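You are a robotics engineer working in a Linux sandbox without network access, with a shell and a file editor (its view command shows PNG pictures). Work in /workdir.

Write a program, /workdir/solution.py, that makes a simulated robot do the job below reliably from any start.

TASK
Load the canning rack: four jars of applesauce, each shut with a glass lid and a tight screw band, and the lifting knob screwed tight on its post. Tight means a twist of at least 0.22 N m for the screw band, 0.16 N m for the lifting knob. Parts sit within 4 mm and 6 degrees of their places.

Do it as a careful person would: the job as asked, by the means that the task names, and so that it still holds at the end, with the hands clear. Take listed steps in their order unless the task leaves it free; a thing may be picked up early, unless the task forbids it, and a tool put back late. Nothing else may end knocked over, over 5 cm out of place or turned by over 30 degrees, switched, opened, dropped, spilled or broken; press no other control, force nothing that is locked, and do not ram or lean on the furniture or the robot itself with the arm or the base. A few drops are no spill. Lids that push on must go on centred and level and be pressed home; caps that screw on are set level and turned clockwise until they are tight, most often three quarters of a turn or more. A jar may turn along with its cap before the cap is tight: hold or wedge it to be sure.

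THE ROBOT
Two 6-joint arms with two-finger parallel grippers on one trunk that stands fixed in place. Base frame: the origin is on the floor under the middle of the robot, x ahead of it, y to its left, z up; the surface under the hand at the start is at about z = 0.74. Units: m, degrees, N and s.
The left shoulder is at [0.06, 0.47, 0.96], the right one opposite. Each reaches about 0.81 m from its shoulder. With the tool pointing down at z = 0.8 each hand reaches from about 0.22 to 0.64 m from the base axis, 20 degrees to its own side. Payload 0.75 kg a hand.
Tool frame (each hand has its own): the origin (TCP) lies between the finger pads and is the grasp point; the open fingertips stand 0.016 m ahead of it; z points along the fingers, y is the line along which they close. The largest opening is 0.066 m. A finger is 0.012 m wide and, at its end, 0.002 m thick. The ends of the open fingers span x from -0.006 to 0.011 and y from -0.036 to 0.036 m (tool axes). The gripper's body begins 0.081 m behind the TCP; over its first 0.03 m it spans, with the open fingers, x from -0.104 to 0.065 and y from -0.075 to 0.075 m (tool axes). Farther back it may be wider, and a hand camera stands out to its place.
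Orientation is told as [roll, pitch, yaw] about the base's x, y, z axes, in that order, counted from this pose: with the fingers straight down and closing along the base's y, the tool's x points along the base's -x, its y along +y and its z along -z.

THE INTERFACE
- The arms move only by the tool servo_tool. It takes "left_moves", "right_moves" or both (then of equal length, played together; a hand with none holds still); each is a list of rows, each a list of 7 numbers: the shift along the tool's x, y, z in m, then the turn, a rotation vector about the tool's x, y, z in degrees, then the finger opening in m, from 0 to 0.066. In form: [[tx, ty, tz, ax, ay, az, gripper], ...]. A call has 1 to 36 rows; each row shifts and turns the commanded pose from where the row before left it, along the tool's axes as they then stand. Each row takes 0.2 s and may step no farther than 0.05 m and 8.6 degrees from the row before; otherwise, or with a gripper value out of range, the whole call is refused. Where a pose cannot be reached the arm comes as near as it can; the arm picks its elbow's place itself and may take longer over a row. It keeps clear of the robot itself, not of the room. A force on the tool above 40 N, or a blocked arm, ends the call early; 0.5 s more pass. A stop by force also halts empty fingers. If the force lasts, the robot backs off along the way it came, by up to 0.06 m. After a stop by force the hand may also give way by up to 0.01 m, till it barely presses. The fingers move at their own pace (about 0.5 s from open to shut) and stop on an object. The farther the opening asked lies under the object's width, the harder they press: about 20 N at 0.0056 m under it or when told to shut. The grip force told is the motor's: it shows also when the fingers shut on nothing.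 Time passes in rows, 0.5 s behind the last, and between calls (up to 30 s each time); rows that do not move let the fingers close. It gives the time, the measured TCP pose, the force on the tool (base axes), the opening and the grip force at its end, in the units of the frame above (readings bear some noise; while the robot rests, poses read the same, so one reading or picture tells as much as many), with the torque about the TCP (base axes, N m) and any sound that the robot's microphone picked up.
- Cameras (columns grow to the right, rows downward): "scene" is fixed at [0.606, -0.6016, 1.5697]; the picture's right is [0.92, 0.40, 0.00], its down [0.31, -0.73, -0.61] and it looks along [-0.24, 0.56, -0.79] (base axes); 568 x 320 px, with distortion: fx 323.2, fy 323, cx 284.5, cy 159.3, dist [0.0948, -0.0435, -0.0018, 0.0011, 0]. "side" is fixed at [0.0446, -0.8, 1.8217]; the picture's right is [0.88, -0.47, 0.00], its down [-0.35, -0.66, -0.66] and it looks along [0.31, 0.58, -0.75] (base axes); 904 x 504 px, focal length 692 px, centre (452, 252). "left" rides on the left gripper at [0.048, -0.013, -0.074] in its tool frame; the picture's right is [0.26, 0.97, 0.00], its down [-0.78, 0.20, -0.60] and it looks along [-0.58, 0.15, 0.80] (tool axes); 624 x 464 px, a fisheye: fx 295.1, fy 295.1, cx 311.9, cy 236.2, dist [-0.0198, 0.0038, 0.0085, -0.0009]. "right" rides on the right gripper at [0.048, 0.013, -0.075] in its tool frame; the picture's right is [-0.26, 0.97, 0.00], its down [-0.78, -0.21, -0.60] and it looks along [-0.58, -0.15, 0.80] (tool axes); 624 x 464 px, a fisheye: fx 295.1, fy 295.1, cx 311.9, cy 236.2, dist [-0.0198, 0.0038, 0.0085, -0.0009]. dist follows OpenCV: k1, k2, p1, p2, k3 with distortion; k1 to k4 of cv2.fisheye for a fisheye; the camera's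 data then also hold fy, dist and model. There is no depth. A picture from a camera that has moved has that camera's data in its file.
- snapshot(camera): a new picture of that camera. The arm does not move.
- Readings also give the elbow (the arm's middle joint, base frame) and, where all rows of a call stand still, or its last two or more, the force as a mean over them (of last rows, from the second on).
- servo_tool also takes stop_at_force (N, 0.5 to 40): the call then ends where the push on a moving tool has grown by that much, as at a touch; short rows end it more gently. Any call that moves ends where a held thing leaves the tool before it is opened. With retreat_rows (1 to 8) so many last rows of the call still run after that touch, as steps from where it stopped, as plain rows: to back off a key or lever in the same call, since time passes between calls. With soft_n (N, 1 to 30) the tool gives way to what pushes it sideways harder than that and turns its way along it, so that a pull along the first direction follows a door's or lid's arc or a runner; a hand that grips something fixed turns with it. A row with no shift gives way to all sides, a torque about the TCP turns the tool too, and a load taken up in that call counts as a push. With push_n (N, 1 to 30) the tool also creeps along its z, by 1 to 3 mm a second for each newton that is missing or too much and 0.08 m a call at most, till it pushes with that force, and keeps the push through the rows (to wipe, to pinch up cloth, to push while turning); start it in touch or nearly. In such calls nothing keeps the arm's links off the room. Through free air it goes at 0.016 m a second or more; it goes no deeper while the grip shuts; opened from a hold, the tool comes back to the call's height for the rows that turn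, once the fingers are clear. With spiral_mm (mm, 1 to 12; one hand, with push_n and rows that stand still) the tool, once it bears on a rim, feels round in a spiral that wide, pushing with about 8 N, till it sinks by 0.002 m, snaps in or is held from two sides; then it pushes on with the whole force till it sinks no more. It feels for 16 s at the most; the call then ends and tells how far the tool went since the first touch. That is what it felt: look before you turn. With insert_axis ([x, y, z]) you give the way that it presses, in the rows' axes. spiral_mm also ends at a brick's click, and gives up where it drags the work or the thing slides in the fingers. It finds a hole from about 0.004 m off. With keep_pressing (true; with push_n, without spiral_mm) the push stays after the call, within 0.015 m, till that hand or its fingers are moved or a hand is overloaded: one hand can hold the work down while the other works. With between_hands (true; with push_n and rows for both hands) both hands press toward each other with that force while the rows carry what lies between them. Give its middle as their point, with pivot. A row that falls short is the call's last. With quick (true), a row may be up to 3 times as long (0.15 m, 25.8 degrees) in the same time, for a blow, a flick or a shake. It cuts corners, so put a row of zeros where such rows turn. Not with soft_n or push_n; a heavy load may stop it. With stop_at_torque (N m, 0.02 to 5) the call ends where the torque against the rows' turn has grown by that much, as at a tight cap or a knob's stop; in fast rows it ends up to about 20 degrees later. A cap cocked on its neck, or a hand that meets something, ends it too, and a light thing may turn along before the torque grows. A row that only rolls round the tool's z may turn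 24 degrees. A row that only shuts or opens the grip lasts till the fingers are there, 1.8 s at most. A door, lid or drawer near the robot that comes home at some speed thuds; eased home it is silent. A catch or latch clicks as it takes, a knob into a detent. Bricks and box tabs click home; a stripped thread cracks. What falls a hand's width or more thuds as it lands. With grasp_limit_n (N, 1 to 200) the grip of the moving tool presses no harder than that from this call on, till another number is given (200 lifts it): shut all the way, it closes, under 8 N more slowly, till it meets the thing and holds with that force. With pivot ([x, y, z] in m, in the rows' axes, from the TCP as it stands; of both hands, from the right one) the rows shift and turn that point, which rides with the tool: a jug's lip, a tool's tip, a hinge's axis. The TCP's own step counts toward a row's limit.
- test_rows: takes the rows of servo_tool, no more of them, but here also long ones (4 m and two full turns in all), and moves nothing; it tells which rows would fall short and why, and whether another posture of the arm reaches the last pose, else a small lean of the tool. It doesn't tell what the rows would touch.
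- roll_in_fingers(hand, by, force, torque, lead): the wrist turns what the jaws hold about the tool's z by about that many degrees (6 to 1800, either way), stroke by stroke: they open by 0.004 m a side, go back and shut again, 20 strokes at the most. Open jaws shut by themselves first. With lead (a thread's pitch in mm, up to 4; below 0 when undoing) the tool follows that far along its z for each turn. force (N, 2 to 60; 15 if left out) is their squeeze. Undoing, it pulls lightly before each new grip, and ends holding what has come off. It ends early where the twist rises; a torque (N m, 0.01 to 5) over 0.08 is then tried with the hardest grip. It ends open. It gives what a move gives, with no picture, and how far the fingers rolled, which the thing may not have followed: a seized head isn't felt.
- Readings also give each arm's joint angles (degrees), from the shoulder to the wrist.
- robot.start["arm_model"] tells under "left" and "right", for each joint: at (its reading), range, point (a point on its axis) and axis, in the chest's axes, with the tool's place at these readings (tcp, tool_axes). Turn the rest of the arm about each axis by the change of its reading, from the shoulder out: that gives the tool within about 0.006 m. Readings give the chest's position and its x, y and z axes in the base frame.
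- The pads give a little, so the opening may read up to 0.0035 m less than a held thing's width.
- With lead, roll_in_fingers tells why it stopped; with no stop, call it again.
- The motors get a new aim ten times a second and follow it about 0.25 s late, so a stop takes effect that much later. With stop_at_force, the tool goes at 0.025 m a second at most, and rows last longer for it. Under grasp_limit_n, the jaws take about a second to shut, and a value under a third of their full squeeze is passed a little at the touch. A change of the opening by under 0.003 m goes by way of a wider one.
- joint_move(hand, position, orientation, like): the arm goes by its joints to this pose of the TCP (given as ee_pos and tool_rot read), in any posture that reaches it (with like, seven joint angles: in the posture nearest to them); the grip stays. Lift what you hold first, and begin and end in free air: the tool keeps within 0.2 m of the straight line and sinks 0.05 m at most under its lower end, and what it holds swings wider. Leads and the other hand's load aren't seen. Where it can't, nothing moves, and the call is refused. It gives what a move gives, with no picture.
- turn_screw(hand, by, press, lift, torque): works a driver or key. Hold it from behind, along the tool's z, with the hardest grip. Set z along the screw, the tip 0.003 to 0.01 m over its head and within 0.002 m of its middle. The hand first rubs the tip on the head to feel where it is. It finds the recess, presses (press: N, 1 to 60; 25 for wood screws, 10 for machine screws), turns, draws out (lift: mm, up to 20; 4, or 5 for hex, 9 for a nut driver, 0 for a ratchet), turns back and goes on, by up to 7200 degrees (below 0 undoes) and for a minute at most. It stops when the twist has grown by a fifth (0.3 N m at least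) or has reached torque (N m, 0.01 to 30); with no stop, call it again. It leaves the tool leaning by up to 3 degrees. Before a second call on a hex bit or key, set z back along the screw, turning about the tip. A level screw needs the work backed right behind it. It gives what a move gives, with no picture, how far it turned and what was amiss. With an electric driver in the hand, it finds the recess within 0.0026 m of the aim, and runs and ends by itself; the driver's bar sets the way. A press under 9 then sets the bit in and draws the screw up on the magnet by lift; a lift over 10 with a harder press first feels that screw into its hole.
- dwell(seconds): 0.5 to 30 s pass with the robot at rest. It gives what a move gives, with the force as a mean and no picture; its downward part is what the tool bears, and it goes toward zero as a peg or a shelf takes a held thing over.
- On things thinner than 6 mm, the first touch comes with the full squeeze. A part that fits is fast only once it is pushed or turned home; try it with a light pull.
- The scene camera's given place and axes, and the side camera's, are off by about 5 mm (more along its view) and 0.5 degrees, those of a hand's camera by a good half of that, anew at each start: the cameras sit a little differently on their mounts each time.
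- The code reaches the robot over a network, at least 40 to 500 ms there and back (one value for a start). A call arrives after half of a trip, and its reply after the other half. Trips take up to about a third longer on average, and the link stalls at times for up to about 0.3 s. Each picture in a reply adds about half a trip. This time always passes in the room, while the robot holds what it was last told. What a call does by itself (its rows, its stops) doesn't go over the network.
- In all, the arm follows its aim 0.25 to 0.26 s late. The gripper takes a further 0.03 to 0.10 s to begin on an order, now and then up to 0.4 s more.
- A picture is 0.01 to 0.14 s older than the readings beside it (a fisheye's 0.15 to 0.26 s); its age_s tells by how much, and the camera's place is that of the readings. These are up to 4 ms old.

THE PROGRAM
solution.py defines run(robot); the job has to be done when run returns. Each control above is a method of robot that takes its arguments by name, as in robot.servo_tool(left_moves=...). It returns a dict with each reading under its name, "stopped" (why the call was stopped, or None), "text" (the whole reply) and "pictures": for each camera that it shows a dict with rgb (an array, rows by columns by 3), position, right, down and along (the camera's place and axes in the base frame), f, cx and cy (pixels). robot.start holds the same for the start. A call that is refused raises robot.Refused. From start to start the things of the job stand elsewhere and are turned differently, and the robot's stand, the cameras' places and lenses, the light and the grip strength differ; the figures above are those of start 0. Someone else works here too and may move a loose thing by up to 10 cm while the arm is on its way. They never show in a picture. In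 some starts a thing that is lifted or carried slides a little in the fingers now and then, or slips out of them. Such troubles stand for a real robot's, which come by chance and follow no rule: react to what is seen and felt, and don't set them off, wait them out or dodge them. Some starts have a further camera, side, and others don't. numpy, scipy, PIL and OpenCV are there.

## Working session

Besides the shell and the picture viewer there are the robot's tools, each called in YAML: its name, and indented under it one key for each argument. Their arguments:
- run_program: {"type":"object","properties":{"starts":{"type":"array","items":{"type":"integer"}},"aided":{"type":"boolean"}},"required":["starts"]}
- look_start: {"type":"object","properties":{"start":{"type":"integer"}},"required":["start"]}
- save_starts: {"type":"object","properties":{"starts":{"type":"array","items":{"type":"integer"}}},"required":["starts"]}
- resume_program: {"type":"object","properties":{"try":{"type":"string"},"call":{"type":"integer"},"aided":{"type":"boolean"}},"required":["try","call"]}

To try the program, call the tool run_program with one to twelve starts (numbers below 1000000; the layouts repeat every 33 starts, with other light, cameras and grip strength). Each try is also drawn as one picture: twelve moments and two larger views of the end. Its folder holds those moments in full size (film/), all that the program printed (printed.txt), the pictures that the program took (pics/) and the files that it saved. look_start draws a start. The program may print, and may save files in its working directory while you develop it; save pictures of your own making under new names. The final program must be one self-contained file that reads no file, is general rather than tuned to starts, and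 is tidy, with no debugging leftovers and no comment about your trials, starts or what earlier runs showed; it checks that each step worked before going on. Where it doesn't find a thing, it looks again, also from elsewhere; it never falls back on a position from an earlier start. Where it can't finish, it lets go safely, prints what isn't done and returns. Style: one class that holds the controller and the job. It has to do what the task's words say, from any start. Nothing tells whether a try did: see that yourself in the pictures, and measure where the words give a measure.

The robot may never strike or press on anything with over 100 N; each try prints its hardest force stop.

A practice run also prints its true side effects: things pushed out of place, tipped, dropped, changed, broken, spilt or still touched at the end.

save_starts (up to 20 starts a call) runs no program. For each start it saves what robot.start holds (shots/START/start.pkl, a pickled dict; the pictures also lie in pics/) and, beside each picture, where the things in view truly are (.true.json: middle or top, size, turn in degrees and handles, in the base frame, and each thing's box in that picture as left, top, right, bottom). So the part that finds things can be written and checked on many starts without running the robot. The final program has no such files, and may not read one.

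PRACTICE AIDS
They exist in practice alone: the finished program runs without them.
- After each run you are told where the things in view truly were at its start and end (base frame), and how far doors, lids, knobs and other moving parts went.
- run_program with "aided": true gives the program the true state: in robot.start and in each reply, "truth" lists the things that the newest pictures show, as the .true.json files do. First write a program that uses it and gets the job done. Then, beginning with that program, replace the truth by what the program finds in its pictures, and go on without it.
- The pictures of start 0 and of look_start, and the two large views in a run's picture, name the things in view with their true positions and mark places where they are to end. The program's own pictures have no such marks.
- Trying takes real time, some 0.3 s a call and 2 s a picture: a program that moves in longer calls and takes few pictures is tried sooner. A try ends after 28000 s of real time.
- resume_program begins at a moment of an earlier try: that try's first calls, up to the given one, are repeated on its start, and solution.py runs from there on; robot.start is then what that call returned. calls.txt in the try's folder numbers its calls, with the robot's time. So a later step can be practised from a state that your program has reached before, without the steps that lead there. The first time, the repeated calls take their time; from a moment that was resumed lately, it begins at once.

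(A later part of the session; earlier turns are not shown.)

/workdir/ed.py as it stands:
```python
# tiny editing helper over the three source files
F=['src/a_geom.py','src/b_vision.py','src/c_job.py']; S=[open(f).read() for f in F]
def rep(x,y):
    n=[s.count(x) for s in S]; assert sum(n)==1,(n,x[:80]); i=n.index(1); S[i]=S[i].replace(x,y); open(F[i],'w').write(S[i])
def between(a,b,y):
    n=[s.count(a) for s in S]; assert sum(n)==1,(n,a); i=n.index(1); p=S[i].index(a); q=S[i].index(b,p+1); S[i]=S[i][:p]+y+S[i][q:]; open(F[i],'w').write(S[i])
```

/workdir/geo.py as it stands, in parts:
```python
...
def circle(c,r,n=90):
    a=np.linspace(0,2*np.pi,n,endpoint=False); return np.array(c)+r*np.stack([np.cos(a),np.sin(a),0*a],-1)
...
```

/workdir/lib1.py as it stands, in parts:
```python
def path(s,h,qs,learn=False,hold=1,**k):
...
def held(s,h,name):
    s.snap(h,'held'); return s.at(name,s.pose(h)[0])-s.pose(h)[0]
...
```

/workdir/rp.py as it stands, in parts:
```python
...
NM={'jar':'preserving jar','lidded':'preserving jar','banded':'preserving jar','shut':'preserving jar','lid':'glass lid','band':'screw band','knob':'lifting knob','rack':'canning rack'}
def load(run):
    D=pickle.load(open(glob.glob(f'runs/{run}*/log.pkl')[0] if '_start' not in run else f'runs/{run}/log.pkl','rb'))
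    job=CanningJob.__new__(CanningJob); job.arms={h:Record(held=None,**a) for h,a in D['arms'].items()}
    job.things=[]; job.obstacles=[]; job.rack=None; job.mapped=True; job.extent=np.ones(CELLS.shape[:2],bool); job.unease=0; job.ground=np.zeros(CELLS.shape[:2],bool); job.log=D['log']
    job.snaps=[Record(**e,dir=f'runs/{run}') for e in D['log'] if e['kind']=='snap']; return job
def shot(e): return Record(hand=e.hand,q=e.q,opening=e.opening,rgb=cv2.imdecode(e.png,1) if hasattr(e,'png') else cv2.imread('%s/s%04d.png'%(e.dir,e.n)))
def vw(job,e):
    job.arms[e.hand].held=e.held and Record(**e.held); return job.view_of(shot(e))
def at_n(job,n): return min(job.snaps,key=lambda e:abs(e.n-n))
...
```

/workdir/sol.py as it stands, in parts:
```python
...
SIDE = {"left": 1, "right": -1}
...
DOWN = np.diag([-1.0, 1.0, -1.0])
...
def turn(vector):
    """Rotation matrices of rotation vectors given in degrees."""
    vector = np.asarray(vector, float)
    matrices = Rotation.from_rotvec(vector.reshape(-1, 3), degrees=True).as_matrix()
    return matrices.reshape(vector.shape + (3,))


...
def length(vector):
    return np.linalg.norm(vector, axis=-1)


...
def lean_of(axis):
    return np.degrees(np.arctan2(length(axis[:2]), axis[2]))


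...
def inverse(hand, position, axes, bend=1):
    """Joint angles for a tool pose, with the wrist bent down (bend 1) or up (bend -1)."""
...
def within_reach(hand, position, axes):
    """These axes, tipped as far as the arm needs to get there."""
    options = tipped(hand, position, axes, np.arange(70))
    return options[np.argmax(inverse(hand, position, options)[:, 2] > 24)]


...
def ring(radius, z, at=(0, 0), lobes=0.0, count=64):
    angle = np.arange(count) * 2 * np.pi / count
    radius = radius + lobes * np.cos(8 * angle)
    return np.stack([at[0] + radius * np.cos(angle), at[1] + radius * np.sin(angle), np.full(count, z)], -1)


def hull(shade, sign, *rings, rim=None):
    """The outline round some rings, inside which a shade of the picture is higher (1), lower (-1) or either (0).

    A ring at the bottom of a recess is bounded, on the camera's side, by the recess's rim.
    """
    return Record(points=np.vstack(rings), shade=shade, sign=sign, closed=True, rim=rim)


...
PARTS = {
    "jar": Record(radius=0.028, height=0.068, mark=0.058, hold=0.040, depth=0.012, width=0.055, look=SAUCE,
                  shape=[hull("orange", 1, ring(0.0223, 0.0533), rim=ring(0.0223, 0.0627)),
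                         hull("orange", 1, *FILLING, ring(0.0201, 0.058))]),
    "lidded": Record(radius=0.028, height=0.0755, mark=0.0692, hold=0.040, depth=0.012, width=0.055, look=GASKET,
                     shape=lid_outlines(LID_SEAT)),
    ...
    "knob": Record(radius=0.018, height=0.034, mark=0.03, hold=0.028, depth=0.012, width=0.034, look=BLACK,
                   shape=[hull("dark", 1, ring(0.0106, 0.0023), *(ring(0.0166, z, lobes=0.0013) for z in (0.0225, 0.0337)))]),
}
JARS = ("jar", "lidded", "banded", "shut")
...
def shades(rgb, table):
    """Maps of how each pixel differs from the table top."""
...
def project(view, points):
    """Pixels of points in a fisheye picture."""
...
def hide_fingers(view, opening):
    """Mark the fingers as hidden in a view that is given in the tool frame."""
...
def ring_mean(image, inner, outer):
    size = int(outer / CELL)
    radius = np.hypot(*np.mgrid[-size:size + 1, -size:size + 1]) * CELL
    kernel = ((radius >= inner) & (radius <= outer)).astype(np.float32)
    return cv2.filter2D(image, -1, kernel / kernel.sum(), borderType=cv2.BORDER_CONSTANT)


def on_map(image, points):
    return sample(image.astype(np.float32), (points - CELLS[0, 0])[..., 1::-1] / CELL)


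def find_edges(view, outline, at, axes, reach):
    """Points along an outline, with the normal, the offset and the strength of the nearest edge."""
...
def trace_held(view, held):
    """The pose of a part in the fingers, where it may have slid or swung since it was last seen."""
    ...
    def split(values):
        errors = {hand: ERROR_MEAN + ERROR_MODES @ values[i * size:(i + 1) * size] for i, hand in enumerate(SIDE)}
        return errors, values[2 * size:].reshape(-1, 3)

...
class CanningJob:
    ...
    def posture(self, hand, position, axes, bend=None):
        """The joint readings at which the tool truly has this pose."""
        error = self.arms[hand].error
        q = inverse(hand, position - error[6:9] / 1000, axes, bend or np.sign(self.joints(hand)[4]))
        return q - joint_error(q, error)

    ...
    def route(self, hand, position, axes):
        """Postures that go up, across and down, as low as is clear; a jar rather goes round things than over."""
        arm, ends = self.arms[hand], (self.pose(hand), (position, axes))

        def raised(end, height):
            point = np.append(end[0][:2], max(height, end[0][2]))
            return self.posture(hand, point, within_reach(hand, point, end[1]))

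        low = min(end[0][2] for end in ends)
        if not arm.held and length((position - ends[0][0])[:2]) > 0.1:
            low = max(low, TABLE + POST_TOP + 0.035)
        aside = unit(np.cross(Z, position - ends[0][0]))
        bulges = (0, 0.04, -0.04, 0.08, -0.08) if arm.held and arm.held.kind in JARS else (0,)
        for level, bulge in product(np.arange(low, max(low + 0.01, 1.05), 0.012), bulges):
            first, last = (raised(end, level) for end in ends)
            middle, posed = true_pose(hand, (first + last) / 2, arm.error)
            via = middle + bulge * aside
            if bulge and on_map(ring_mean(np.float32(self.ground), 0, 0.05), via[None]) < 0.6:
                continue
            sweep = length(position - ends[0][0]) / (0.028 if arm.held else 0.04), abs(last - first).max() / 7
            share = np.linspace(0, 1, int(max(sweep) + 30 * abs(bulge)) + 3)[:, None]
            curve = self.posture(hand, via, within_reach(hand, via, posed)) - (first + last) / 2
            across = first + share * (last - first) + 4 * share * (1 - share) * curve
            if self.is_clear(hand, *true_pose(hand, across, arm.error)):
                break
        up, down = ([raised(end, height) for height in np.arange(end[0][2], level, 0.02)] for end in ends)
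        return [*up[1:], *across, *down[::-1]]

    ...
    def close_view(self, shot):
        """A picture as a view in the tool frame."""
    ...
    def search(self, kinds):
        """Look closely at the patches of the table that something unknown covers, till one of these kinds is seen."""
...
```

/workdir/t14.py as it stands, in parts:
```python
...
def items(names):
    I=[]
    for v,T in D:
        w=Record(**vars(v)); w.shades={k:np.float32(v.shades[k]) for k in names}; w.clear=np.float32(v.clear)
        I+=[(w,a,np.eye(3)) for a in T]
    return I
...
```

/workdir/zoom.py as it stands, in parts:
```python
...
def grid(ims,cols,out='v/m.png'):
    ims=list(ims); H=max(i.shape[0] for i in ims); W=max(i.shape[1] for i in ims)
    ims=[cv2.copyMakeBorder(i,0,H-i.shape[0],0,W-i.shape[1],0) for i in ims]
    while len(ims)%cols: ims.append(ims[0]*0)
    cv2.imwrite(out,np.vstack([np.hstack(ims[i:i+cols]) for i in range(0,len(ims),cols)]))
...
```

```bash
cd /workdir && awk '$1>=180 && $1<=235' runs/031_start109/ev.txt | cut -c1-220
```

```text
 190   450   errors ('left', array([ 1.8, -1. ,  0.5, -5.4, -0.7,  2.2, -3.1,  3.1, -0.5, -0.1, -0.2])) ('right', array([-0.4, -0.9,  0.7,  1. , -2.3,  2.4, -8. , -0.9, -0.1, -0.2, -0.1]))
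 190   450   obstacles 402 rack [0.6017 0.0813 0.74  ]
 190   450   lid[0.339 0.004 0.743]#17 lid[0.366 0.095 0.743]#14 lid[ 0.625 -0.068  0.746]#22 band[ 0.547 -0.204  0.74 ]#16 band[ 0.637 -0.24   0.74 ]#6 band[ 0.362 -0.185  0.74 ]#14 knob[0.343 0.188 0.74 ]#8 jar[0.387 0
 190   450  carry_out PLAN left shut[ 0.324 -0.125  0.74 ]->rack [0.652 0.038 0.745] t50 y-20/0 c-103.2
 194   473   rack [0.6026 0.0816 0.74  ] 3.8 err[1.6 0.6 0.5] tilt0
 197   479   seen shut[ 0.324 -0.122  0.74 ] err[-0.7  2.   0. ] tilt0
 201   490   settle l [-0.4 -0.2  0.6]
 203   494   down l [ 0.7 -2.9  2.3] F [3.2, -4.1, -0.4]
 204   496   grip l 0.0554 20.2
 205   503   STOP stopped in row 30 (left hand): the force on the tool passed its limit at 40 N (the readings are from after the
 205   503  TROUBLE stopped in row 30 (left hand): the force on the tool passed its limit at 40 N (the readings are from after the stop); the commanded pose is now the measured one
 205   503  recover
 206   504   set_down left
 208   509    inhand shut True [63.9  0.3 52.9] lean3.4 err[ 0.4 -1.  -1.2] tilt0
 223   541  carry_out PLAN left shut[0.463 0.012 0.74 ]->rack [0.652 0.038 0.745] t50 y40/0 c-102.3
 225   546   rack [0.6025 0.0815 0.74  ] 3.8 err[1.5 0.5 0.5] tilt0
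 228   553   seen shut[0.462 0.014 0.74 ] err[-1.   0.9  0. ] tilt0
 230   559   settle l [ 0.  -0.9 -1.6]
 232   563   down l [-0.8 -0.8 -0.9] F [0.1, -2.2, -0.5]
 233   564   grip l 0.0555 20.2
 235   570   inhand shut True [58.9  0.5 53.4] lean1.7 err[ 0.7  0.4 -2.2] tilt0
 235   570   rack [0.6025 0.0815 0.74  ] 3.8 err[1.5 0.5 0.5] tilt0
```

```bash
cd /workdir && cat > t44.py <<'E'
from rp import *
job=load('031_start109')
e=[e for e in job.log if e['kind']=='servo_tool' and e['n']==205][0]
p=[e for e in job.log if e['kind']=='servo_tool' and e['n']==204][0]
print(p['r']['left_ee_pos'],p['r']['left_joint angles'],p['r']['left_elbow'],p['r']['right_ee_pos'],p['r']['right_elbow'])
print(e['r']['text'][:900])
rows=np.array(e['args']['left_moves'])
pos=np.array(p['r']['left_ee_pos']); R=Rotation.from_euler('xyz',p['r']['left_tool_rot'],degrees=True).as_matrix()@DOWN
for i,r in enumerate(rows):
    pos=pos+R@r[:3]; R=R@turn(r[3:6]); print(i+1,pos.round(3),inverse('left',pos,R).round(0))
s=at_n(job,202)
for t in s.truth: print(t['name'],t['centre'],t.get('size'))
print(s.things)
E
python t44.py
```

```text
[0.3075, -0.1304, 0.8109] [61.7, 48.8, 0.0, 75.3, 61.5, 22.5, -80.8] [0.1864, 0.2366, 1.1139] [0.2729, -0.4228, 1.0012] [-0.0073, -0.4865, 1.2579]
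time: 503.1
left_ee_pos: [0.5759, -0.0397, 0.8766]
left_tool_rot: [5.1, -44.7, -51.9]
left_contact_force: [-9.8, 8.5, -2.8]
left_wrist_torque: [-0.02, -0.06, 0.01]
left_grip_width: 0.0556
left_finger_force: 19.8
left_joint angles: [44.6, 59.0, 0.0, 39.7, 0.1, 36.4, -5.4]
left_elbow: [0.2656, 0.2682, 1.0637]
right_ee_pos: [0.2729, -0.4228, 1.0012]
right_tool_rot: [-0.8, 2.3, 16.2]
right_contact_force: [-0.7, -0.6, -0.2]
right_wrist_torque: [0.0, -0.09, 0.0]
right_grip_width: 0.0659
right_finger_force: 0.1
right_joint angles: [13.4, -24.2, 0.0, 125.2, -1.0, 81.3, -2.7]
right_elbow: [-0.0073, -0.4865, 1.2579]
left joints allow a turn about the tool's z of: [170.0, -180.0]
chest position: [-0.0001, 0.0001, 0.9602]
chest axes: [[1.0, 0.0, 0.0], [0.0, 1.0, 0.0], [0.0, 0.0, 1.0]]
stops so far: 1, the hardest at 40 N
stopped in row 30 (left hand): the force on the tool passed its limit at 40 N (
1 [ 0.308 -0.136  0.827] [-62.  59.  63. -62.  23.  81.]
2 [ 0.309 -0.136  0.847] [-62.  57.  63. -57.  24.  75.]
3 [ 0.31  -0.137  0.869] [-62.  55.  63. -52.  25.  70.]
4 [ 0.311 -0.136  0.889] [-62.  53.  62. -48.  26.  65.]
5 [ 0.312 -0.135  0.909] [-62.  51.  61. -43.  28.  61.]
6 [ 0.312 -0.134  0.928] [-62.  49.  60. -40.  30.  57.]
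7 [ 0.313 -0.134  0.948] [-62.  48.  59. -36.  32.  53.]
8 [ 0.313 -0.134  0.948] [-62.  48.  59. -36.  32.  53.]
9 [ 0.328 -0.139  0.922] [-61.  53.  55. -34.  33.  50.]
10 [ 0.342 -0.146  0.922] [-60.  55.  50. -32.  34.  48.]
11 [ 0.355 -0.15   0.922] [-60.  57.  46. -30.  35.  45.]
12 [ 0.368 -0.154  0.922] [-59.  59.  43. -28.  36.  43.]
13 [ 0.38  -0.156  0.922] [-59.  61.  39. -27.  37.  40.]
14 [ 0.393 -0.157  0.922] [-58.  63.  36. -25.  38.  38.]
15 [ 0.405 -0.156  0.921] [-57.  64.  33. -23.  38.  36.]
16 [ 0.417 -0.156  0.921] [-57.  66.  30. -21.  39.  34.]
17 [ 0.429 -0.153  0.921] [-56.  67.  28. -20.  40.  31.]
18 [ 0.441 -0.151  0.921] [-55.  68.  26. -18.  40.  29.]
19 [ 0.452 -0.147  0.921] [-55.  69.  24. -17.  41.  27.]
20 [ 0.464 -0.143  0.921] [-54.  70.  22. -15.  41.  25.]
21 [ 0.485 -0.133  0.921] [-53.  71.  20. -12.  41.  22.]
22 [ 0.506 -0.122  0.923] [-51.  72.  18.  -9.  41.  18.]
23 [ 0.526 -0.109  0.925] [-50.  72.  18.  -7.  40.  15.]
24 [ 0.543 -0.093  0.953] [-49.  69.  20.  -5.  40.  12.]
25 [ 0.56  -0.076  0.955] [-47.  68.  22.  -3.  39.   9.]
26 [ 0.567 -0.067  0.956] [-46.  67.  23.  -2.  38.   8.]
27 [ 0.574 -0.058  0.957] [-46.  66.  25.  -1.  37.   7.]
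28 [ 0.58  -0.048  0.958] [-45.  65.  27.   0.  36.   5.]
29 [ 0.586 -0.038  0.959] [-44.  64.  29.   1.  35.   4.]
30 [ 0.591 -0.028  0.96 ] [-43.  62.  31.   2.  34.   3.]
31 [ 0.595 -0.017  0.961] [-43.  61.  34.   3.  33.   2.]
32 [ 0.598 -0.005  0.962] [-42.  59.  37.   4.  32.   1.]
33 [0.6   0.007 0.962] [-41.  57.  40.   4.  31.   0.]
34 [0.601 0.02  0.962] [-40.  55.  44.   5.  30.  -1.]
35 [0.602 0.033 0.962] [-40.  53.  47.   6.  28.  -2.]
36 [0.6   0.047 0.962] [-39.  51.  51.   6.  27.  -2.]
canning rack [0.601, 0.081, 0.798] [0.208, 0.208, 0.117]
preserving jar [0.325, -0.124, 0.774] [0.056, 0.056, 0.068]
glass lid [0.34, 0.005, 0.746] [0.048, 0.048, 0.013]
preserving jar [0.387, 0.399, 0.774] [0.056, 0.056, 0.068]
glass lid [0.325, -0.125, 0.809] [0.048, 0.048, 0.013]
preserving jar [0.637, 0.33, 0.774] [0.056, 0.056, 0.068]
glass lid [0.367, 0.095, 0.746] [0.048, 0.048, 0.013]
preserving jar [0.536, 0.263, 0.774] [0.056, 0.056, 0.068]
glass lid [0.625, -0.067, 0.754] [0.048, 0.048, 0.013]
screw band [0.362, -0.185, 0.75] [0.057, 0.057, 0.021]
screw band [0.325, -0.124, 0.808] [0.057, 0.057, 0.021]
screw band [0.547, -0.203, 0.75] [0.057, 0.057, 0.021]
screw band [0.636, -0.239, 0.75] [0.057, 0.057, 0.021]
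lifting knob [0.343, 0.186, 0.757] [0.036, 0.036, 0.034]
lid board [0.508, -0.067, 0.744] [0.07, 0.3, 0.008]
gear head [0.448, -0.285, 0.766] [0.044, 0.044, 0.052]
[('lid', array([0.3393, 0.0037, 0.7426]), array([[ 0.9992, -0.0019,  0.0404],
       [-0.0019,  0.9957,  0.0926],
       [-0.0404, -0.0926,  0.9949]])), ('lid', array([0.3662, 0.0949, 0.7425]), array([[ 0.9949, -0.0004,  0.1005],
       [-0.0004,  1.    ,  0.0073],
       [-0.1005, -0.0073,  0.9949]])), ('lid', array([ 0.6254, -0.0677,  0.7456]), array([[ 1.    , -0.    , -0.0017],
       [-0.    ,  0.9996, -0.0289],
       [ 0.0017,  0.0289,  0.9996]])), ('band', array([ 0.5473, -0.2039,  0.74  ]), array([[1., 0., 0.],
       [0., 1., 0.],
       [0., 0., 1.]])), ('band', array([ 0.6372, -0.2401,  0.74  ]), array([[1., 0., 0.],
       [0., 1., 0.],
       [0., 0., 1.]])), ('band', array([ 0.3616, -0.1847,  0.7399]), array([[1., 0., 0.],
       [0., 1., 0.],
       [0., 0., 1.]])), ('knob', array([0.3433, 0.1877, 0.74  ]), array([[1., 0., 0.],
       [0., 1., 0.],
       [0., 0., 1.]])), ('jar', array([0.3865, 0.4002, 0.74  ]), array([[1., 0., 0.],
       [0., 1., 0.],
       [0., 0., 1.]])), ('jar', array([0.5368, 0.2653, 0.74  ]), array([[1., 0., 0.],
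       [0., 1., 0.],
       [0., 0., 1.]])), ('jar', array([0.6388, 0.3315, 0.74  ]), array([[1., 0., 0.],
       [0., 1., 0.],
       [0., 0., 1.]])), ('shut', array([ 0.3243, -0.122 ,  0.74  ]), array([[1., 0., 0.],
       [0., 1., 0.],
       [0., 0., 1.]])), ('knob', array([ 0.6589, -0.3076,  0.74  ]), array([[1., 0., 0.],
       [0., 1., 0.],
       [0., 0., 1.]]))]
```

```bash
cd /workdir && f(){ echo "== $1"; awk -v a=$2 -v b=$3 '$1>=a && $1<=b' runs/031_start$1/ev.txt | cut -c1-200; }; f 129 360 392; f 129 556 580; f 131 160 180; f 131 612 630; f 131 812 850
```

```text
== 129
 362   852   seen lidded[0.289 0.011 0.74 ] err[-1.1 -1.3 -0.1] tilt0
 362   852  carry_out PLAN right band[ 0.489 -0.321  0.74 ]->lidded [0.289 0.011 0.802] t0 y30/0 c1.0
 365   858   seen band[ 0.488 -0.321  0.74 ] err[-1.5 -1.1  0.7] tilt0
 370   871   settle r [0.1 0.2 1.4]
 371   871  TROUBLE something stands in the way beside the band
 371   871  recover
 375   878   roll r 28 q6 0 T -0.01 z0.8173 F [3.9, 1.1, -1.6] 0.0651 False
 375   878  carry_out PLAN right band[ 0.488 -0.321  0.74 ]->lidded [0.289 0.011 0.802] t0 y70/0 c5.5
 384   895   lose band[ 0.488 -0.321  0.74 ]
 384   895   lose band[ 0.488 -0.321  0.74 ]
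 384   895  TROUBLE the band is not where it was
 384   895  recover
 388   901   roll r 70 q6 0 T 0.02 z0.8869 F [2.4, 1.5, -1.3] 0.0651 False
 388   901  survey
== 129
 558  1302   settle r [-0.4 -0.7 -1.1]
 562  1310   settle r [-0.1  0.4  0.2]
 568  1323   down r [1.3 1.3 0.6] F [6.8, 2.9, -1.4]
 569  1325   grip r 0.0469 18.3
 570  1327   STOP stopped in row 9 (right hand): the held thing left the tool; the commanded pose is now the measured one
 570  1327  TROUBLE stopped in row 9 (right hand): the held thing left the tool; the commanded pose is now the measured one
 570  1327  recover
 574  1333  survey
== 131
 166   400   settle l [-0.6 -1.9 -0.3]
 168   404   settle l [0.2 0.6 0.7]
 170   408   down l [ 0.5 -2.1  1.9] F [2.6, -5.9, -0.5]
 171   410   grip l 0.054 33.4
 172   412   STOP stopped in row 10 (left hand): the held thing left the tool; the commanded pose is now the measured one
 172   412  TROUBLE stopped in row 10 (left hand): the held thing left the tool; the commanded pose is now the measured one
 172   412  recover
 176   418   roll l 8 q6 0 T 0.01 z0.8897 F [-0.1, -1.1, -1.1] 0.0658 False
 176   418  survey
== 131
 613  1403   seen lidded[ 0.39  -0.028  0.74 ] err[ 0.4 -2.3  0.1] tilt0
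 613  1403  carry_out PLAN right band[ 0.759 -0.296  0.74 ]->lidded [ 0.39  -0.028  0.803] t45 y-10/-40 c9.9 BOLD
 616  1409   seen band[ 0.762 -0.298  0.74 ] err[ 0.9 -1.8  0.9] tilt0
 620  1420   settle r [ 0.2 -0.5  0. ]
 624  1428   TEXT right hand out of reach, approached as far as the arm can: row 7 (row 7: joint 2 at its end (1 is at the shoulder); short by 0.003 m and 0.0 degrees)
 624  1428  TROUBLE a pose is out of reach
 624  1428  recover
 628  1434  carry_out PLAN right band[ 0.762 -0.298  0.74 ]->lidded [ 0.39  -0.028  0.803] t45 y-10/-40 c10.3 BOLD
== 131
 812  1858   settle l [ 0.1  0.1 -0.2]
 814  1863   lower l [ 4.2 -3.   7.7] F [1.4, -1.1, 3.6]
 817  1868   inhand knob True [ 8.1  0.6 29.3] lean6.6 err[-1.9  3.1  1.2] tilt15
 817  1868   rack [0.4797 0.0949 0.74  ] 2.4 err[-0.3  0.9  0.5] tilt0
 824  1887   settle l [ 0.9  0.7 -0.8]
 826  1892   lower l [ 1.5 -1.9  5. ] F [-2.8, 1.8, 1.8]
 827  1894   roll l 120 q6 117 T 0.06 z0.8843 F [-2.6, -2.9, 4.9] 0.0342 False
 829  1898   catches False [(0.8835, 4.9), (0.8982, 0.7), (0.8981, -1.1)]
 832  1903   inhand knob True [ 9.1  0.8 30.5] lean8.8 err[-1.9  3.2 -0.1] tilt25
 832  1903   rack [0.4919 0.094  0.74  ] 2.3 err[-0.1  1.   0.5] tilt0
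 832  1903  TROUBLE the knob has slipped in the fingers
 832  1903  recover
 833  1905   set_down left
 835  1908    inhand knob True [10.6  1.1 28.9] lean6.8 err[-1.4  1.7  0.6] tilt17
```

```bash
cd /workdir && f(){ echo "== $1"; awk -v a=$2 -v b=$3 '$1>=a && $1<=b' runs/031_start$1/ev.txt | cut -c1-200; }; f 131 780 812;  f 131 835 900 | head -50; python rp.py 031_start131:804,817,832,835
```

```text
== 131
 782  1791   settle l [ 0.3 -0.4 -1.2]
 784  1796   lower l [ 1.7 -1.3  4.9] F [-1.4, 1.1, 6.4]
 785  1798   roll l 120 q6 117 T 0.0 z0.8853 F [-7.1, 6.7, 0.1] 0.0342 False
 787  1803   catches False [(0.8836, 0.1), (0.8976, -0.7), (0.8975, 1.5)]
 790  1807   inhand knob True [ 3.   0.1 30.2] lean5.0 err[-2.   2.4  2.1] tilt1
 790  1807   rack [0.477  0.0965 0.74  ] 3.1 err[0.  0.5 0.5] tilt0
 792  1813   settle l [ 0.4 -0.6 -1.3]
 794  1818   lower l [ 0.2 -0.1  4.1] F [-5.0, 3.2, 5.4]
 795  1820   roll l 120 q6 116 T 0.05 z0.8861 F [-7.8, 5.3, 3.5] 0.0342 False
 797  1824   catches False [(0.8848, 3.5), (0.9001, 0.5), (0.9001, -0.1)]
 800  1828   inhand knob True [ 3.9  0.4 30.1] lean2.3 err[-1.4  2.1  2.4] tilt1
 800  1828   rack [0.481  0.0935 0.74  ] 2.5 err[ 1.  -0.5  0.5] tilt0
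 803  1837   settle l [0.7 0.  0.6]
 805  1842   lower l [ 3.4 -2.9  8. ] F [3.4, -2.9, 4.6]
 808  1846   inhand knob True [ 6.5  0.4 29. ] lean3.1 err[-2.3  3.2  2.9] tilt8
 808  1846   rack [0.4805 0.0947 0.74  ] 2.4 err[0.5 0.7 0.5] tilt0
 812  1858   settle l [ 0.1  0.1 -0.2]
== 131
 835  1908    inhand knob True [10.6  1.1 28.9] lean6.8 err[-1.4  1.7  0.6] tilt17
 852  1944  drag_rack [0.4789 0.1059 0.74  ]
 854  1948   rack [0.4921 0.0941 0.74  ] 2.5 err[0.1 1.1 0.5] tilt0
 857  1956   settle l [-0.7 -0.5  2.3]
 858  1960   lower l [ 1.1  1.3 -2.2] F [-6.9, 6.0, -0.4]
 859  1961   grip l 0.0096 32.8
 864  1969   rack [0.4812 0.1048 0.74  ] 2.9 err[-0.8 -0.2  0.5] tilt0
 864  1969  carry_out PLAN right knob[ 0.425 -0.038  0.74 ]->table [ 0.375 -0.     0.74 ] t0 y0/0 c0.3
 869  1982   seen knob[ 0.426 -0.044  0.74 ] err[ 0.1 -1.6  0.2] tilt0
 871  1988   settle r [-0.2 -0.9 -1. ]
 873  1992   down r [ 1.  -0.1  2.1] F [-5.7, -5.5, -0.8]
 874  1993   grip r 0.0344 33.1
 876  1997   inhand knob True [ 2.7 -0.8 32.5] lean7.6 err[-2.2 -3.9  2.6] tilt9
 878  2002   settle r [0.9 0.3 0.6]
 880  2007   lower r [0.2 1.5 3.3] F [-0.9, -3.8, 3.6]
 884  2013   seen knob[0.376 0.003 0.74 ] err[-0.5 -2.7  0.2] tilt0
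 884  2013  carry_out PLAN left knob[0.376 0.003 0.74 ]->rack [0.481 0.105 0.851] t0 y-50/0 c2.3
 888  2024   rack [0.4826 0.1043 0.74  ] 2.8 err[ 0.6 -0.7  0.5] tilt0
 891  2030   seen knob[0.377 0.005 0.74 ] err[-0.4 -0.8  0.1] tilt0
 896  2044   settle l [ 0.7  0.2 -2. ]
 898  2048   down l [-0.   0.5 -0.6] F [-5.0, 7.0, -0.5]
 899  2049   grip l 0.0338 33.1
```

View /workdir/v/m.png

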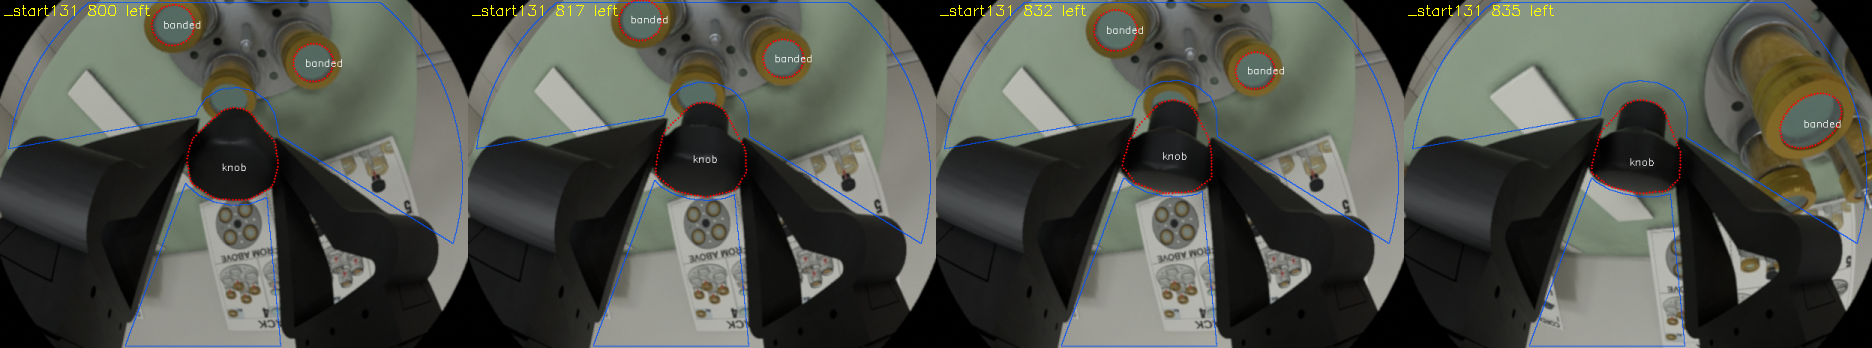

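```bash
cd /workdir && cat > t45.py <<'E'
import sys,glob,re
for f in sorted(sum([glob.glob(f'runs/{p}_*/ev.txt') for p in sys.argv[1:]],[])):
    cur=None; out=[]
    for l in open(f):
        m=re.search(r'carry_out PLAN (\w)\w+ (\w+)\[.*?->(\w+)',l)
        if m: cur=[m.group(1)+':'+m.group(2)+'>'+m.group(3),0]; out.append(cur)
        elif re.search(r'screw_|drag_rack|recover',l): cur=None
        elif cur and ' lower ' in l: cur[1]+=1
    print(f.split('/')[1],' '.join('%s x%d'%tuple(c) for c in out if c[1]>1 or 'knob>rack' in c[0]))
E
python t45.py 030 031; grep -h "inhand knob" runs/03[01]_*/ev.txt | cut -c1-120 | head -50
```

```text
030_start52 r:lid>jar x2 l:knob>rack x1
030_start7 r:knob>rack x3
031_start100 l:knob>rack x1
031_start103 r:knob>rack x1
031_start107 l:knob>rack x1
031_start109 r:lid>jar x2
031_start113 l:knob>rack x1
031_start114 l:jar>table x6 l:knob>rack x1
031_start120 r:knob>rack x1
031_start125 l:knob>rack x1
031_start127 
031_start129 r:lid>jar x2 r:knob>rack x1
031_start131 l:knob>rack x5 l:knob>rack x2
031_start152 l:knob>rack x1
 684  1608   inhand knob True [ 0.1  0.2 31.1] lean13.6 err[-0.5  1.6 -0.5] tilt12
 716  1658   inhand knob True [23.6 -0.6 27.3] lean1.3 err[-1.9 -2.4  1.4] tilt1
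 738  1707   inhand knob True [-0.2 -0.5 29.5] lean10.5 err[-0.8 -1.6  1.5] tilt9
 747  1727   inhand knob True [ 3.3 -0.7 29. ] lean2.3 err[-1.  -1.5  0.7] tilt1
 758  1752   inhand knob True [ 3.2 -1.8 30.9] lean3.9 err[-0.9 -2.4  1.2] tilt4
 646  1527     inhand knob True [ 0.5  0.7 33.2] lean1.6 err[-2.1  1.9  1.3] tilt1
 684  1613   inhand knob True [ 0.5  0.7 31.7] lean12.9 err[-1.8  1.  -0.2] tilt12
 617  1597     inhand knob True [ 1.3 -0.5 32. ] lean1.3 err[-2.1 -1.2  0.7] tilt0
 651  1681   inhand knob True [-0.4 -0.4 32.6] lean10.2 err[-1.7 -1.7 -0.6] tilt9
 628  1512   inhand knob True [ 0.4  0.2 33.3] lean13.2 err[-2.   4.  -1.1] tilt12
 702  1671   inhand knob True [ 5.7  0.8 33.5] lean1.7 err[-1.9  1.7 -1. ] tilt0
 727  1726   inhand knob True [ 0.5  1.  31.9] lean9.9 err[-0.6  1.9  0.3] tilt9
 676  1693   inhand knob True [ 0.3  0.8 32. ] lean9.4 err[-2.3  0.9 -0.3] tilt9
 678  1630   inhand knob True [22.4  0.8 26.1] lean0.6 err[ 0.1  0.9 -3.2] tilt1
 699  1681   inhand knob True [ 0.8 -0.8 32.7] lean10.5 err[ 0.4 -1.4 -0.6] tilt8
 665  1552   inhand knob True [-2.6 -0.  31.3] lean4.4 err[-2.6 -1.5 -0.7] tilt3
 687  1601   inhand knob True [ 0.5  0.2 31.6] lean10.4 err[-2.8 -0.1  1.6] tilt9
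 764  1774   inhand knob True [ 0.1 -0.7 33.4] lean13.7 err[-1.8 -2.4 -0.7] tilt12
 742  1699     inhand knob True [-0.7  0.8 28.6] lean2.1 err[-1.3  1.2  2.1] tilt0
 778  1780   inhand knob True [-0.6  0.4 30.5] lean13.9 err[-2.1  2.5  2.8] tilt12
 790  1807   inhand knob True [ 3.   0.1 30.2] lean5.0 err[-2.   2.4  2.1] tilt1
 800  1828   inhand knob True [ 3.9  0.4 30.1] lean2.3 err[-1.4  2.1  2.4] tilt1
 808  1846   inhand knob True [ 6.5  0.4 29. ] lean3.1 err[-2.3  3.2  2.9] tilt8
 817  1868   inhand knob True [ 8.1  0.6 29.3] lean6.6 err[-1.9  3.1  1.2] tilt15
 832  1903   inhand knob True [ 9.1  0.8 30.5] lean8.8 err[-1.9  3.2 -0.1] tilt25
 835  1908    inhand knob True [10.6  1.1 28.9] lean6.8 err[-1.4  1.7  0.6] tilt17
 876  1997   inhand knob True [ 2.7 -0.8 32.5] lean7.6 err[-2.2 -3.9  2.6] tilt9
 901  2053   inhand knob True [-0.1  0.8 29.5] lean14.0 err[-1.6  2.4  2.4] tilt13
 909  2071   inhand knob True [ 1.6  1.  29.2] lean9.8 err[-1.9  2.9  2.5] tilt8
 667  1551     inhand knob True [-1.7 -0.1 31.5] lean2.2 err[-1.3  1.2  1.2] tilt0
 702  1630   inhand knob True [ 1.1  0.1 30. ] lean12.6 err[-1.7  2.   1.2] tilt12
```

```bash
cd /workdir && cat > t46.py <<'E'
from rp import *
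import os,collections
R=collections.defaultdict(list)
for d in sorted(glob.glob('runs/03[01]_start*')):
    job=load(os.path.basename(d))
    for e in job.snaps:
        if not e.held or not e.truth: continue
        v=vw(job,e); h=job.arms[e.hand].held
        if not h.seen: continue
        p,a=v.tool; at=p+a@h.at; ax=a@h.axes
        H=.068 if h.kind in JARS else PARTS[h.kind].height
        c=at+ax[:,2]*H/2; T=[t for t in e.truth if t['name']==NM[h.kind]]
        if not T: continue
        t=min(T,key=lambda t:length(t['centre']-c)); err=(c-t['centre'])@a*1000*[1,SIDE[e.hand],1]
        if length(err)<8: R[h.kind].append([*err,lean_of(ax[:,2])-t['tilt']])
for k,v in R.items(): print(k,len(v),np.median(v,0).round(2),np.std(v,0).round(2))
E
time python t46.py
```

```text
jar 57 [ 0.62  0.49 -0.67 -0.14] [1.06 1.09 1.73 1.39]
lid 65 [0.54 0.34 0.75 0.61] [0.86 1.05 1.37 1.53]
band 58 [ 0.56 -0.03  0.46  0.78] [0.92 1.33 1.43 0.69]
shut 56 [1.14 0.28 3.31 1.82] [0.77 1.04 1.18 1.72]
knob 31 [ 2.37  0.43 -1.27  1.2 ] [0.77 0.87 1.42 4.12]
real	0m17.975s
user	0m17.164s
sys	0m0.894s
```

```bash
cd /workdir && cat > t47.py <<'E'
from rp import *
import os,collections
ims=[]
for d in sorted(glob.glob('runs/03[01]_start*')):
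    job=load(os.path.basename(d)); k=0
    for e in job.snaps:
        if not e.held or e.held['kind']!='knob' or not e.truth: continue
        k+=1
        if k>1: continue
        v=vw(job,e); h=job.arms[e.hand].held
        p,a=v.tool; at=p+a@h.at; ax=a@h.axes
        t=[t for t in e.truth if t['name']==NM['knob']][0]
        at2=np.array(t['centre'])-ax[:,2]*.017+a@[.00055,0,0]
        im=cv2.cvtColor(v.rgb,4); im=np.clip(255*(im/255.)**.55,0,255).astype(np.uint8)
        c=project(v,at+ax[:,2]*.02).astype(int); K=3; H=80
        im=cv2.resize(im[c[1]-H:c[1]+H,c[0]-H:c[0]+H],None,fx=K,fy=K,interpolation=cv2.INTER_CUBIC)
        v.clear[:]=1
        for A,col in((at,(0,0,255)),(at2,(0,255,0))):
            for q in project(v,find_edges(v,PARTS['knob'].shape[0],A,ax,3)[0]): cv2.circle(im,tuple(((q-c+H+.5)*K).astype(int).tolist()),1,col,-1)
        ims.append(im)
grid(ims[:8],4)
E
python t47.py
```

```text
(no output)
```

View /workdir/v/m.png

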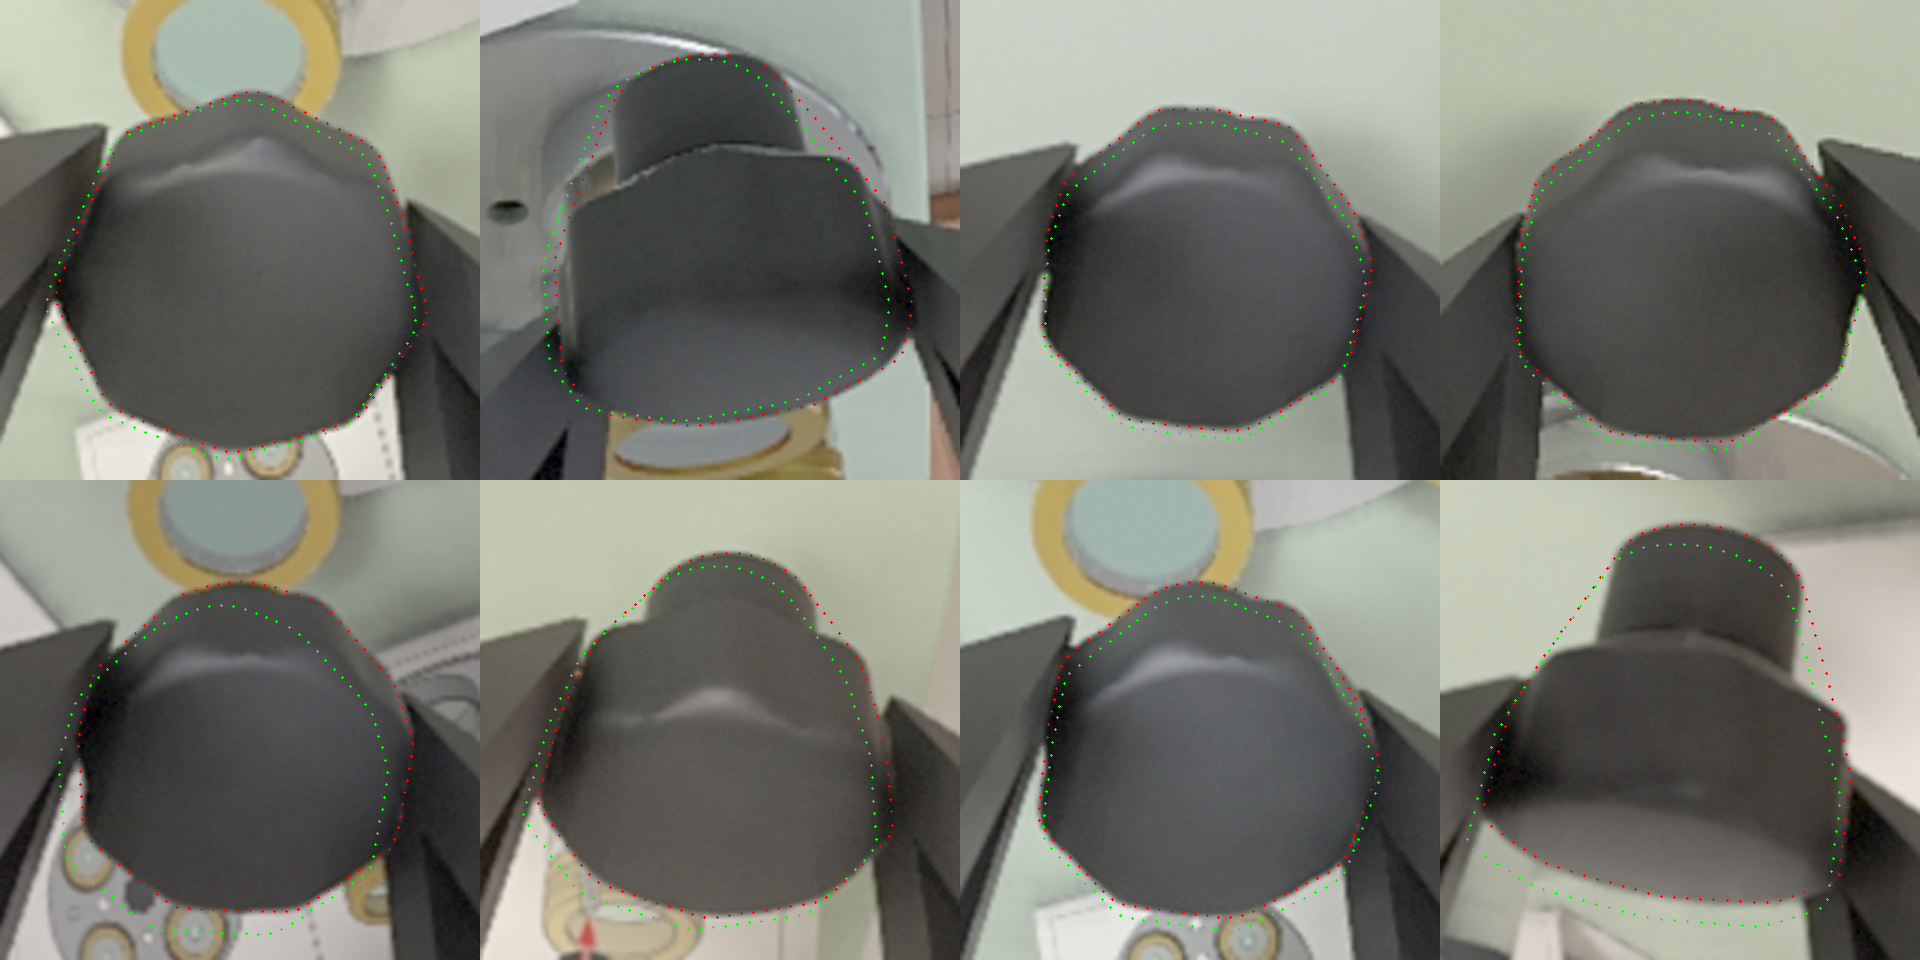

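```bash
cd /workdir && cat > t48.py <<'E'
from rp import *
import os,collections
D=[]
for d in sorted(glob.glob('runs/03[01]_start*')):
    job=load(os.path.basename(d))
    for e in job.snaps:
        if not e.held or e.held['kind']!='knob' or not e.truth: continue
        v=vw(job,e); h=job.arms[e.hand].held; p,a=v.tool
        t=[t for t in e.truth if t['name']==NM['knob']][0]
        cv=job.close_view(shot(e)); hide_fingers(cv,e.opening); cv.shades={'dark':cv.shades['dark']}
        D.append((cv,Record(**e.held),p,a,np.array(t['centre']),t['tilt'],SIDE[e.hand]))
def errs(P):
    r0,z0,r1,lob,z1,z2=P/1000
    PARTS['knob'].shape=[hull('dark',1,ring(r0,z0),*(ring(r1,z,lobes=lob) for z in (z1,z2)))]
    E=[]
    for v,h,p,a,c,tilt,s in D:
        f=trace_held(v,h); ax=a@f.axes
        E.append([*((p+a@f.at+ax[:,2]*.017-c)@a*1000*[1,s,1]-[.55,.3,.4]),lean_of(ax[:,2])-tilt,f.score])
    return np.array(E)
def cost(P):
    E=errs(P); return np.mean(np.log1p((E[:,0]/1)**2+(E[:,2]/2)**2+(E[:,3]/3)**2))+5*(1-E[:,4].mean())
P=np.array([10.6,2.3,16.6,1.3,22.5,33.7]); best=cost(P); E=errs(P); print(P,best,np.median(E,0),E.std(0))
for st in (1,1,.5,.5,.25):
    for i,s in enumerate([.6,1.5,.3,.2,1.5,.8]):
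        for sg in (1,-1):
            Q=P.copy(); Q[i]+=sg*s*st; c=cost(Q)
            if c<best: P,best=Q,c; break
    E=errs(P); print(P,best,np.median(E,0),E.std(0),flush=True)
E
time python t48.py
```

```text
[10.6  2.3 16.6  1.3 22.5 33.7] 2.0084818932253596 [ 1.821   0.13   -1.6669  1.2009  1.    ] [0.7707 0.8748 1.4174 4.1185 0.0752]
[11.2  2.3 16.9  1.5 21.  33.7] 1.4136423476237991 [0.4737 0.4669 0.0202 0.6316 1.    ] [0.867  0.8653 1.5397 4.8275 0.0916]
[11.2  2.3 16.9  1.3 21.  33.7] 1.3867277132184281 [ 0.7101  0.4406 -0.351   1.0662  1.    ] [0.8195 0.8547 1.4263 4.8575 0.0877]
[11.5  2.3 16.9  1.4 21.  33.7] 1.3575859178196752 [0.3818 0.5015 0.2416 1.4318 1.    ] [0.7976 0.8641 1.3865 4.7657 0.0887]
[11.5  2.3 16.9  1.4 21.  33.7] 1.3575859178196752 [0.3818 0.5015 0.2416 1.4318 1.    ] [0.7976 0.8641 1.3865 4.7657 0.0887]
[11.35  2.3  16.9   1.4  21.   33.7 ] 1.355313616772169 [ 0.5059  0.4831 -0.0275  1.0849  1.    ] [0.8128 0.864  1.4128 4.9208 0.0866]
real	0m49.413s
user	0m49.046s
sys	0m0.528s
```

```bash
cd /workdir && python - <<'E'
from ed import *
rep('ring(0.0106, 0.0023), *(ring(0.0166, z, lobes=0.0013) for z in (0.0225, 0.0337))','ring(0.0114, 0.0023), *(ring(0.0169, z, lobes=0.0014) for z in (0.021, 0.0337))')
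rep('''            if bulge and on_map(ring_mean(np.float32(self.ground), 0, 0.05), via[None]) < 0.6:
                continue
''','''            bent = self.posture(hand, via, posed)
            if bulge and (bent[2] < 35 or on_map(ring_mean(np.float32(self.ground), 0, 0.05), via[None]) < 0.6):
                continue
''')
rep('''            curve = self.posture(hand, via, within_reach(hand, via, posed)) - (first + last) / 2
            across = first + share * (last - first) + 4 * share * (1 - share) * curve
''','''            across = first + share * (last - first) + 4 * share * (1 - share) * (bent - (first + last) / 2)
''')
E
grep -n "TROUBLE" runs/031_start114/ev.txt | cut -c1-150; awk '/jar.*->table/{c++} c>=1' runs/031_start114/ev.txt | grep -B22 -A14 "does not go into" | cut -c1-170
```

```text
(no output)
```

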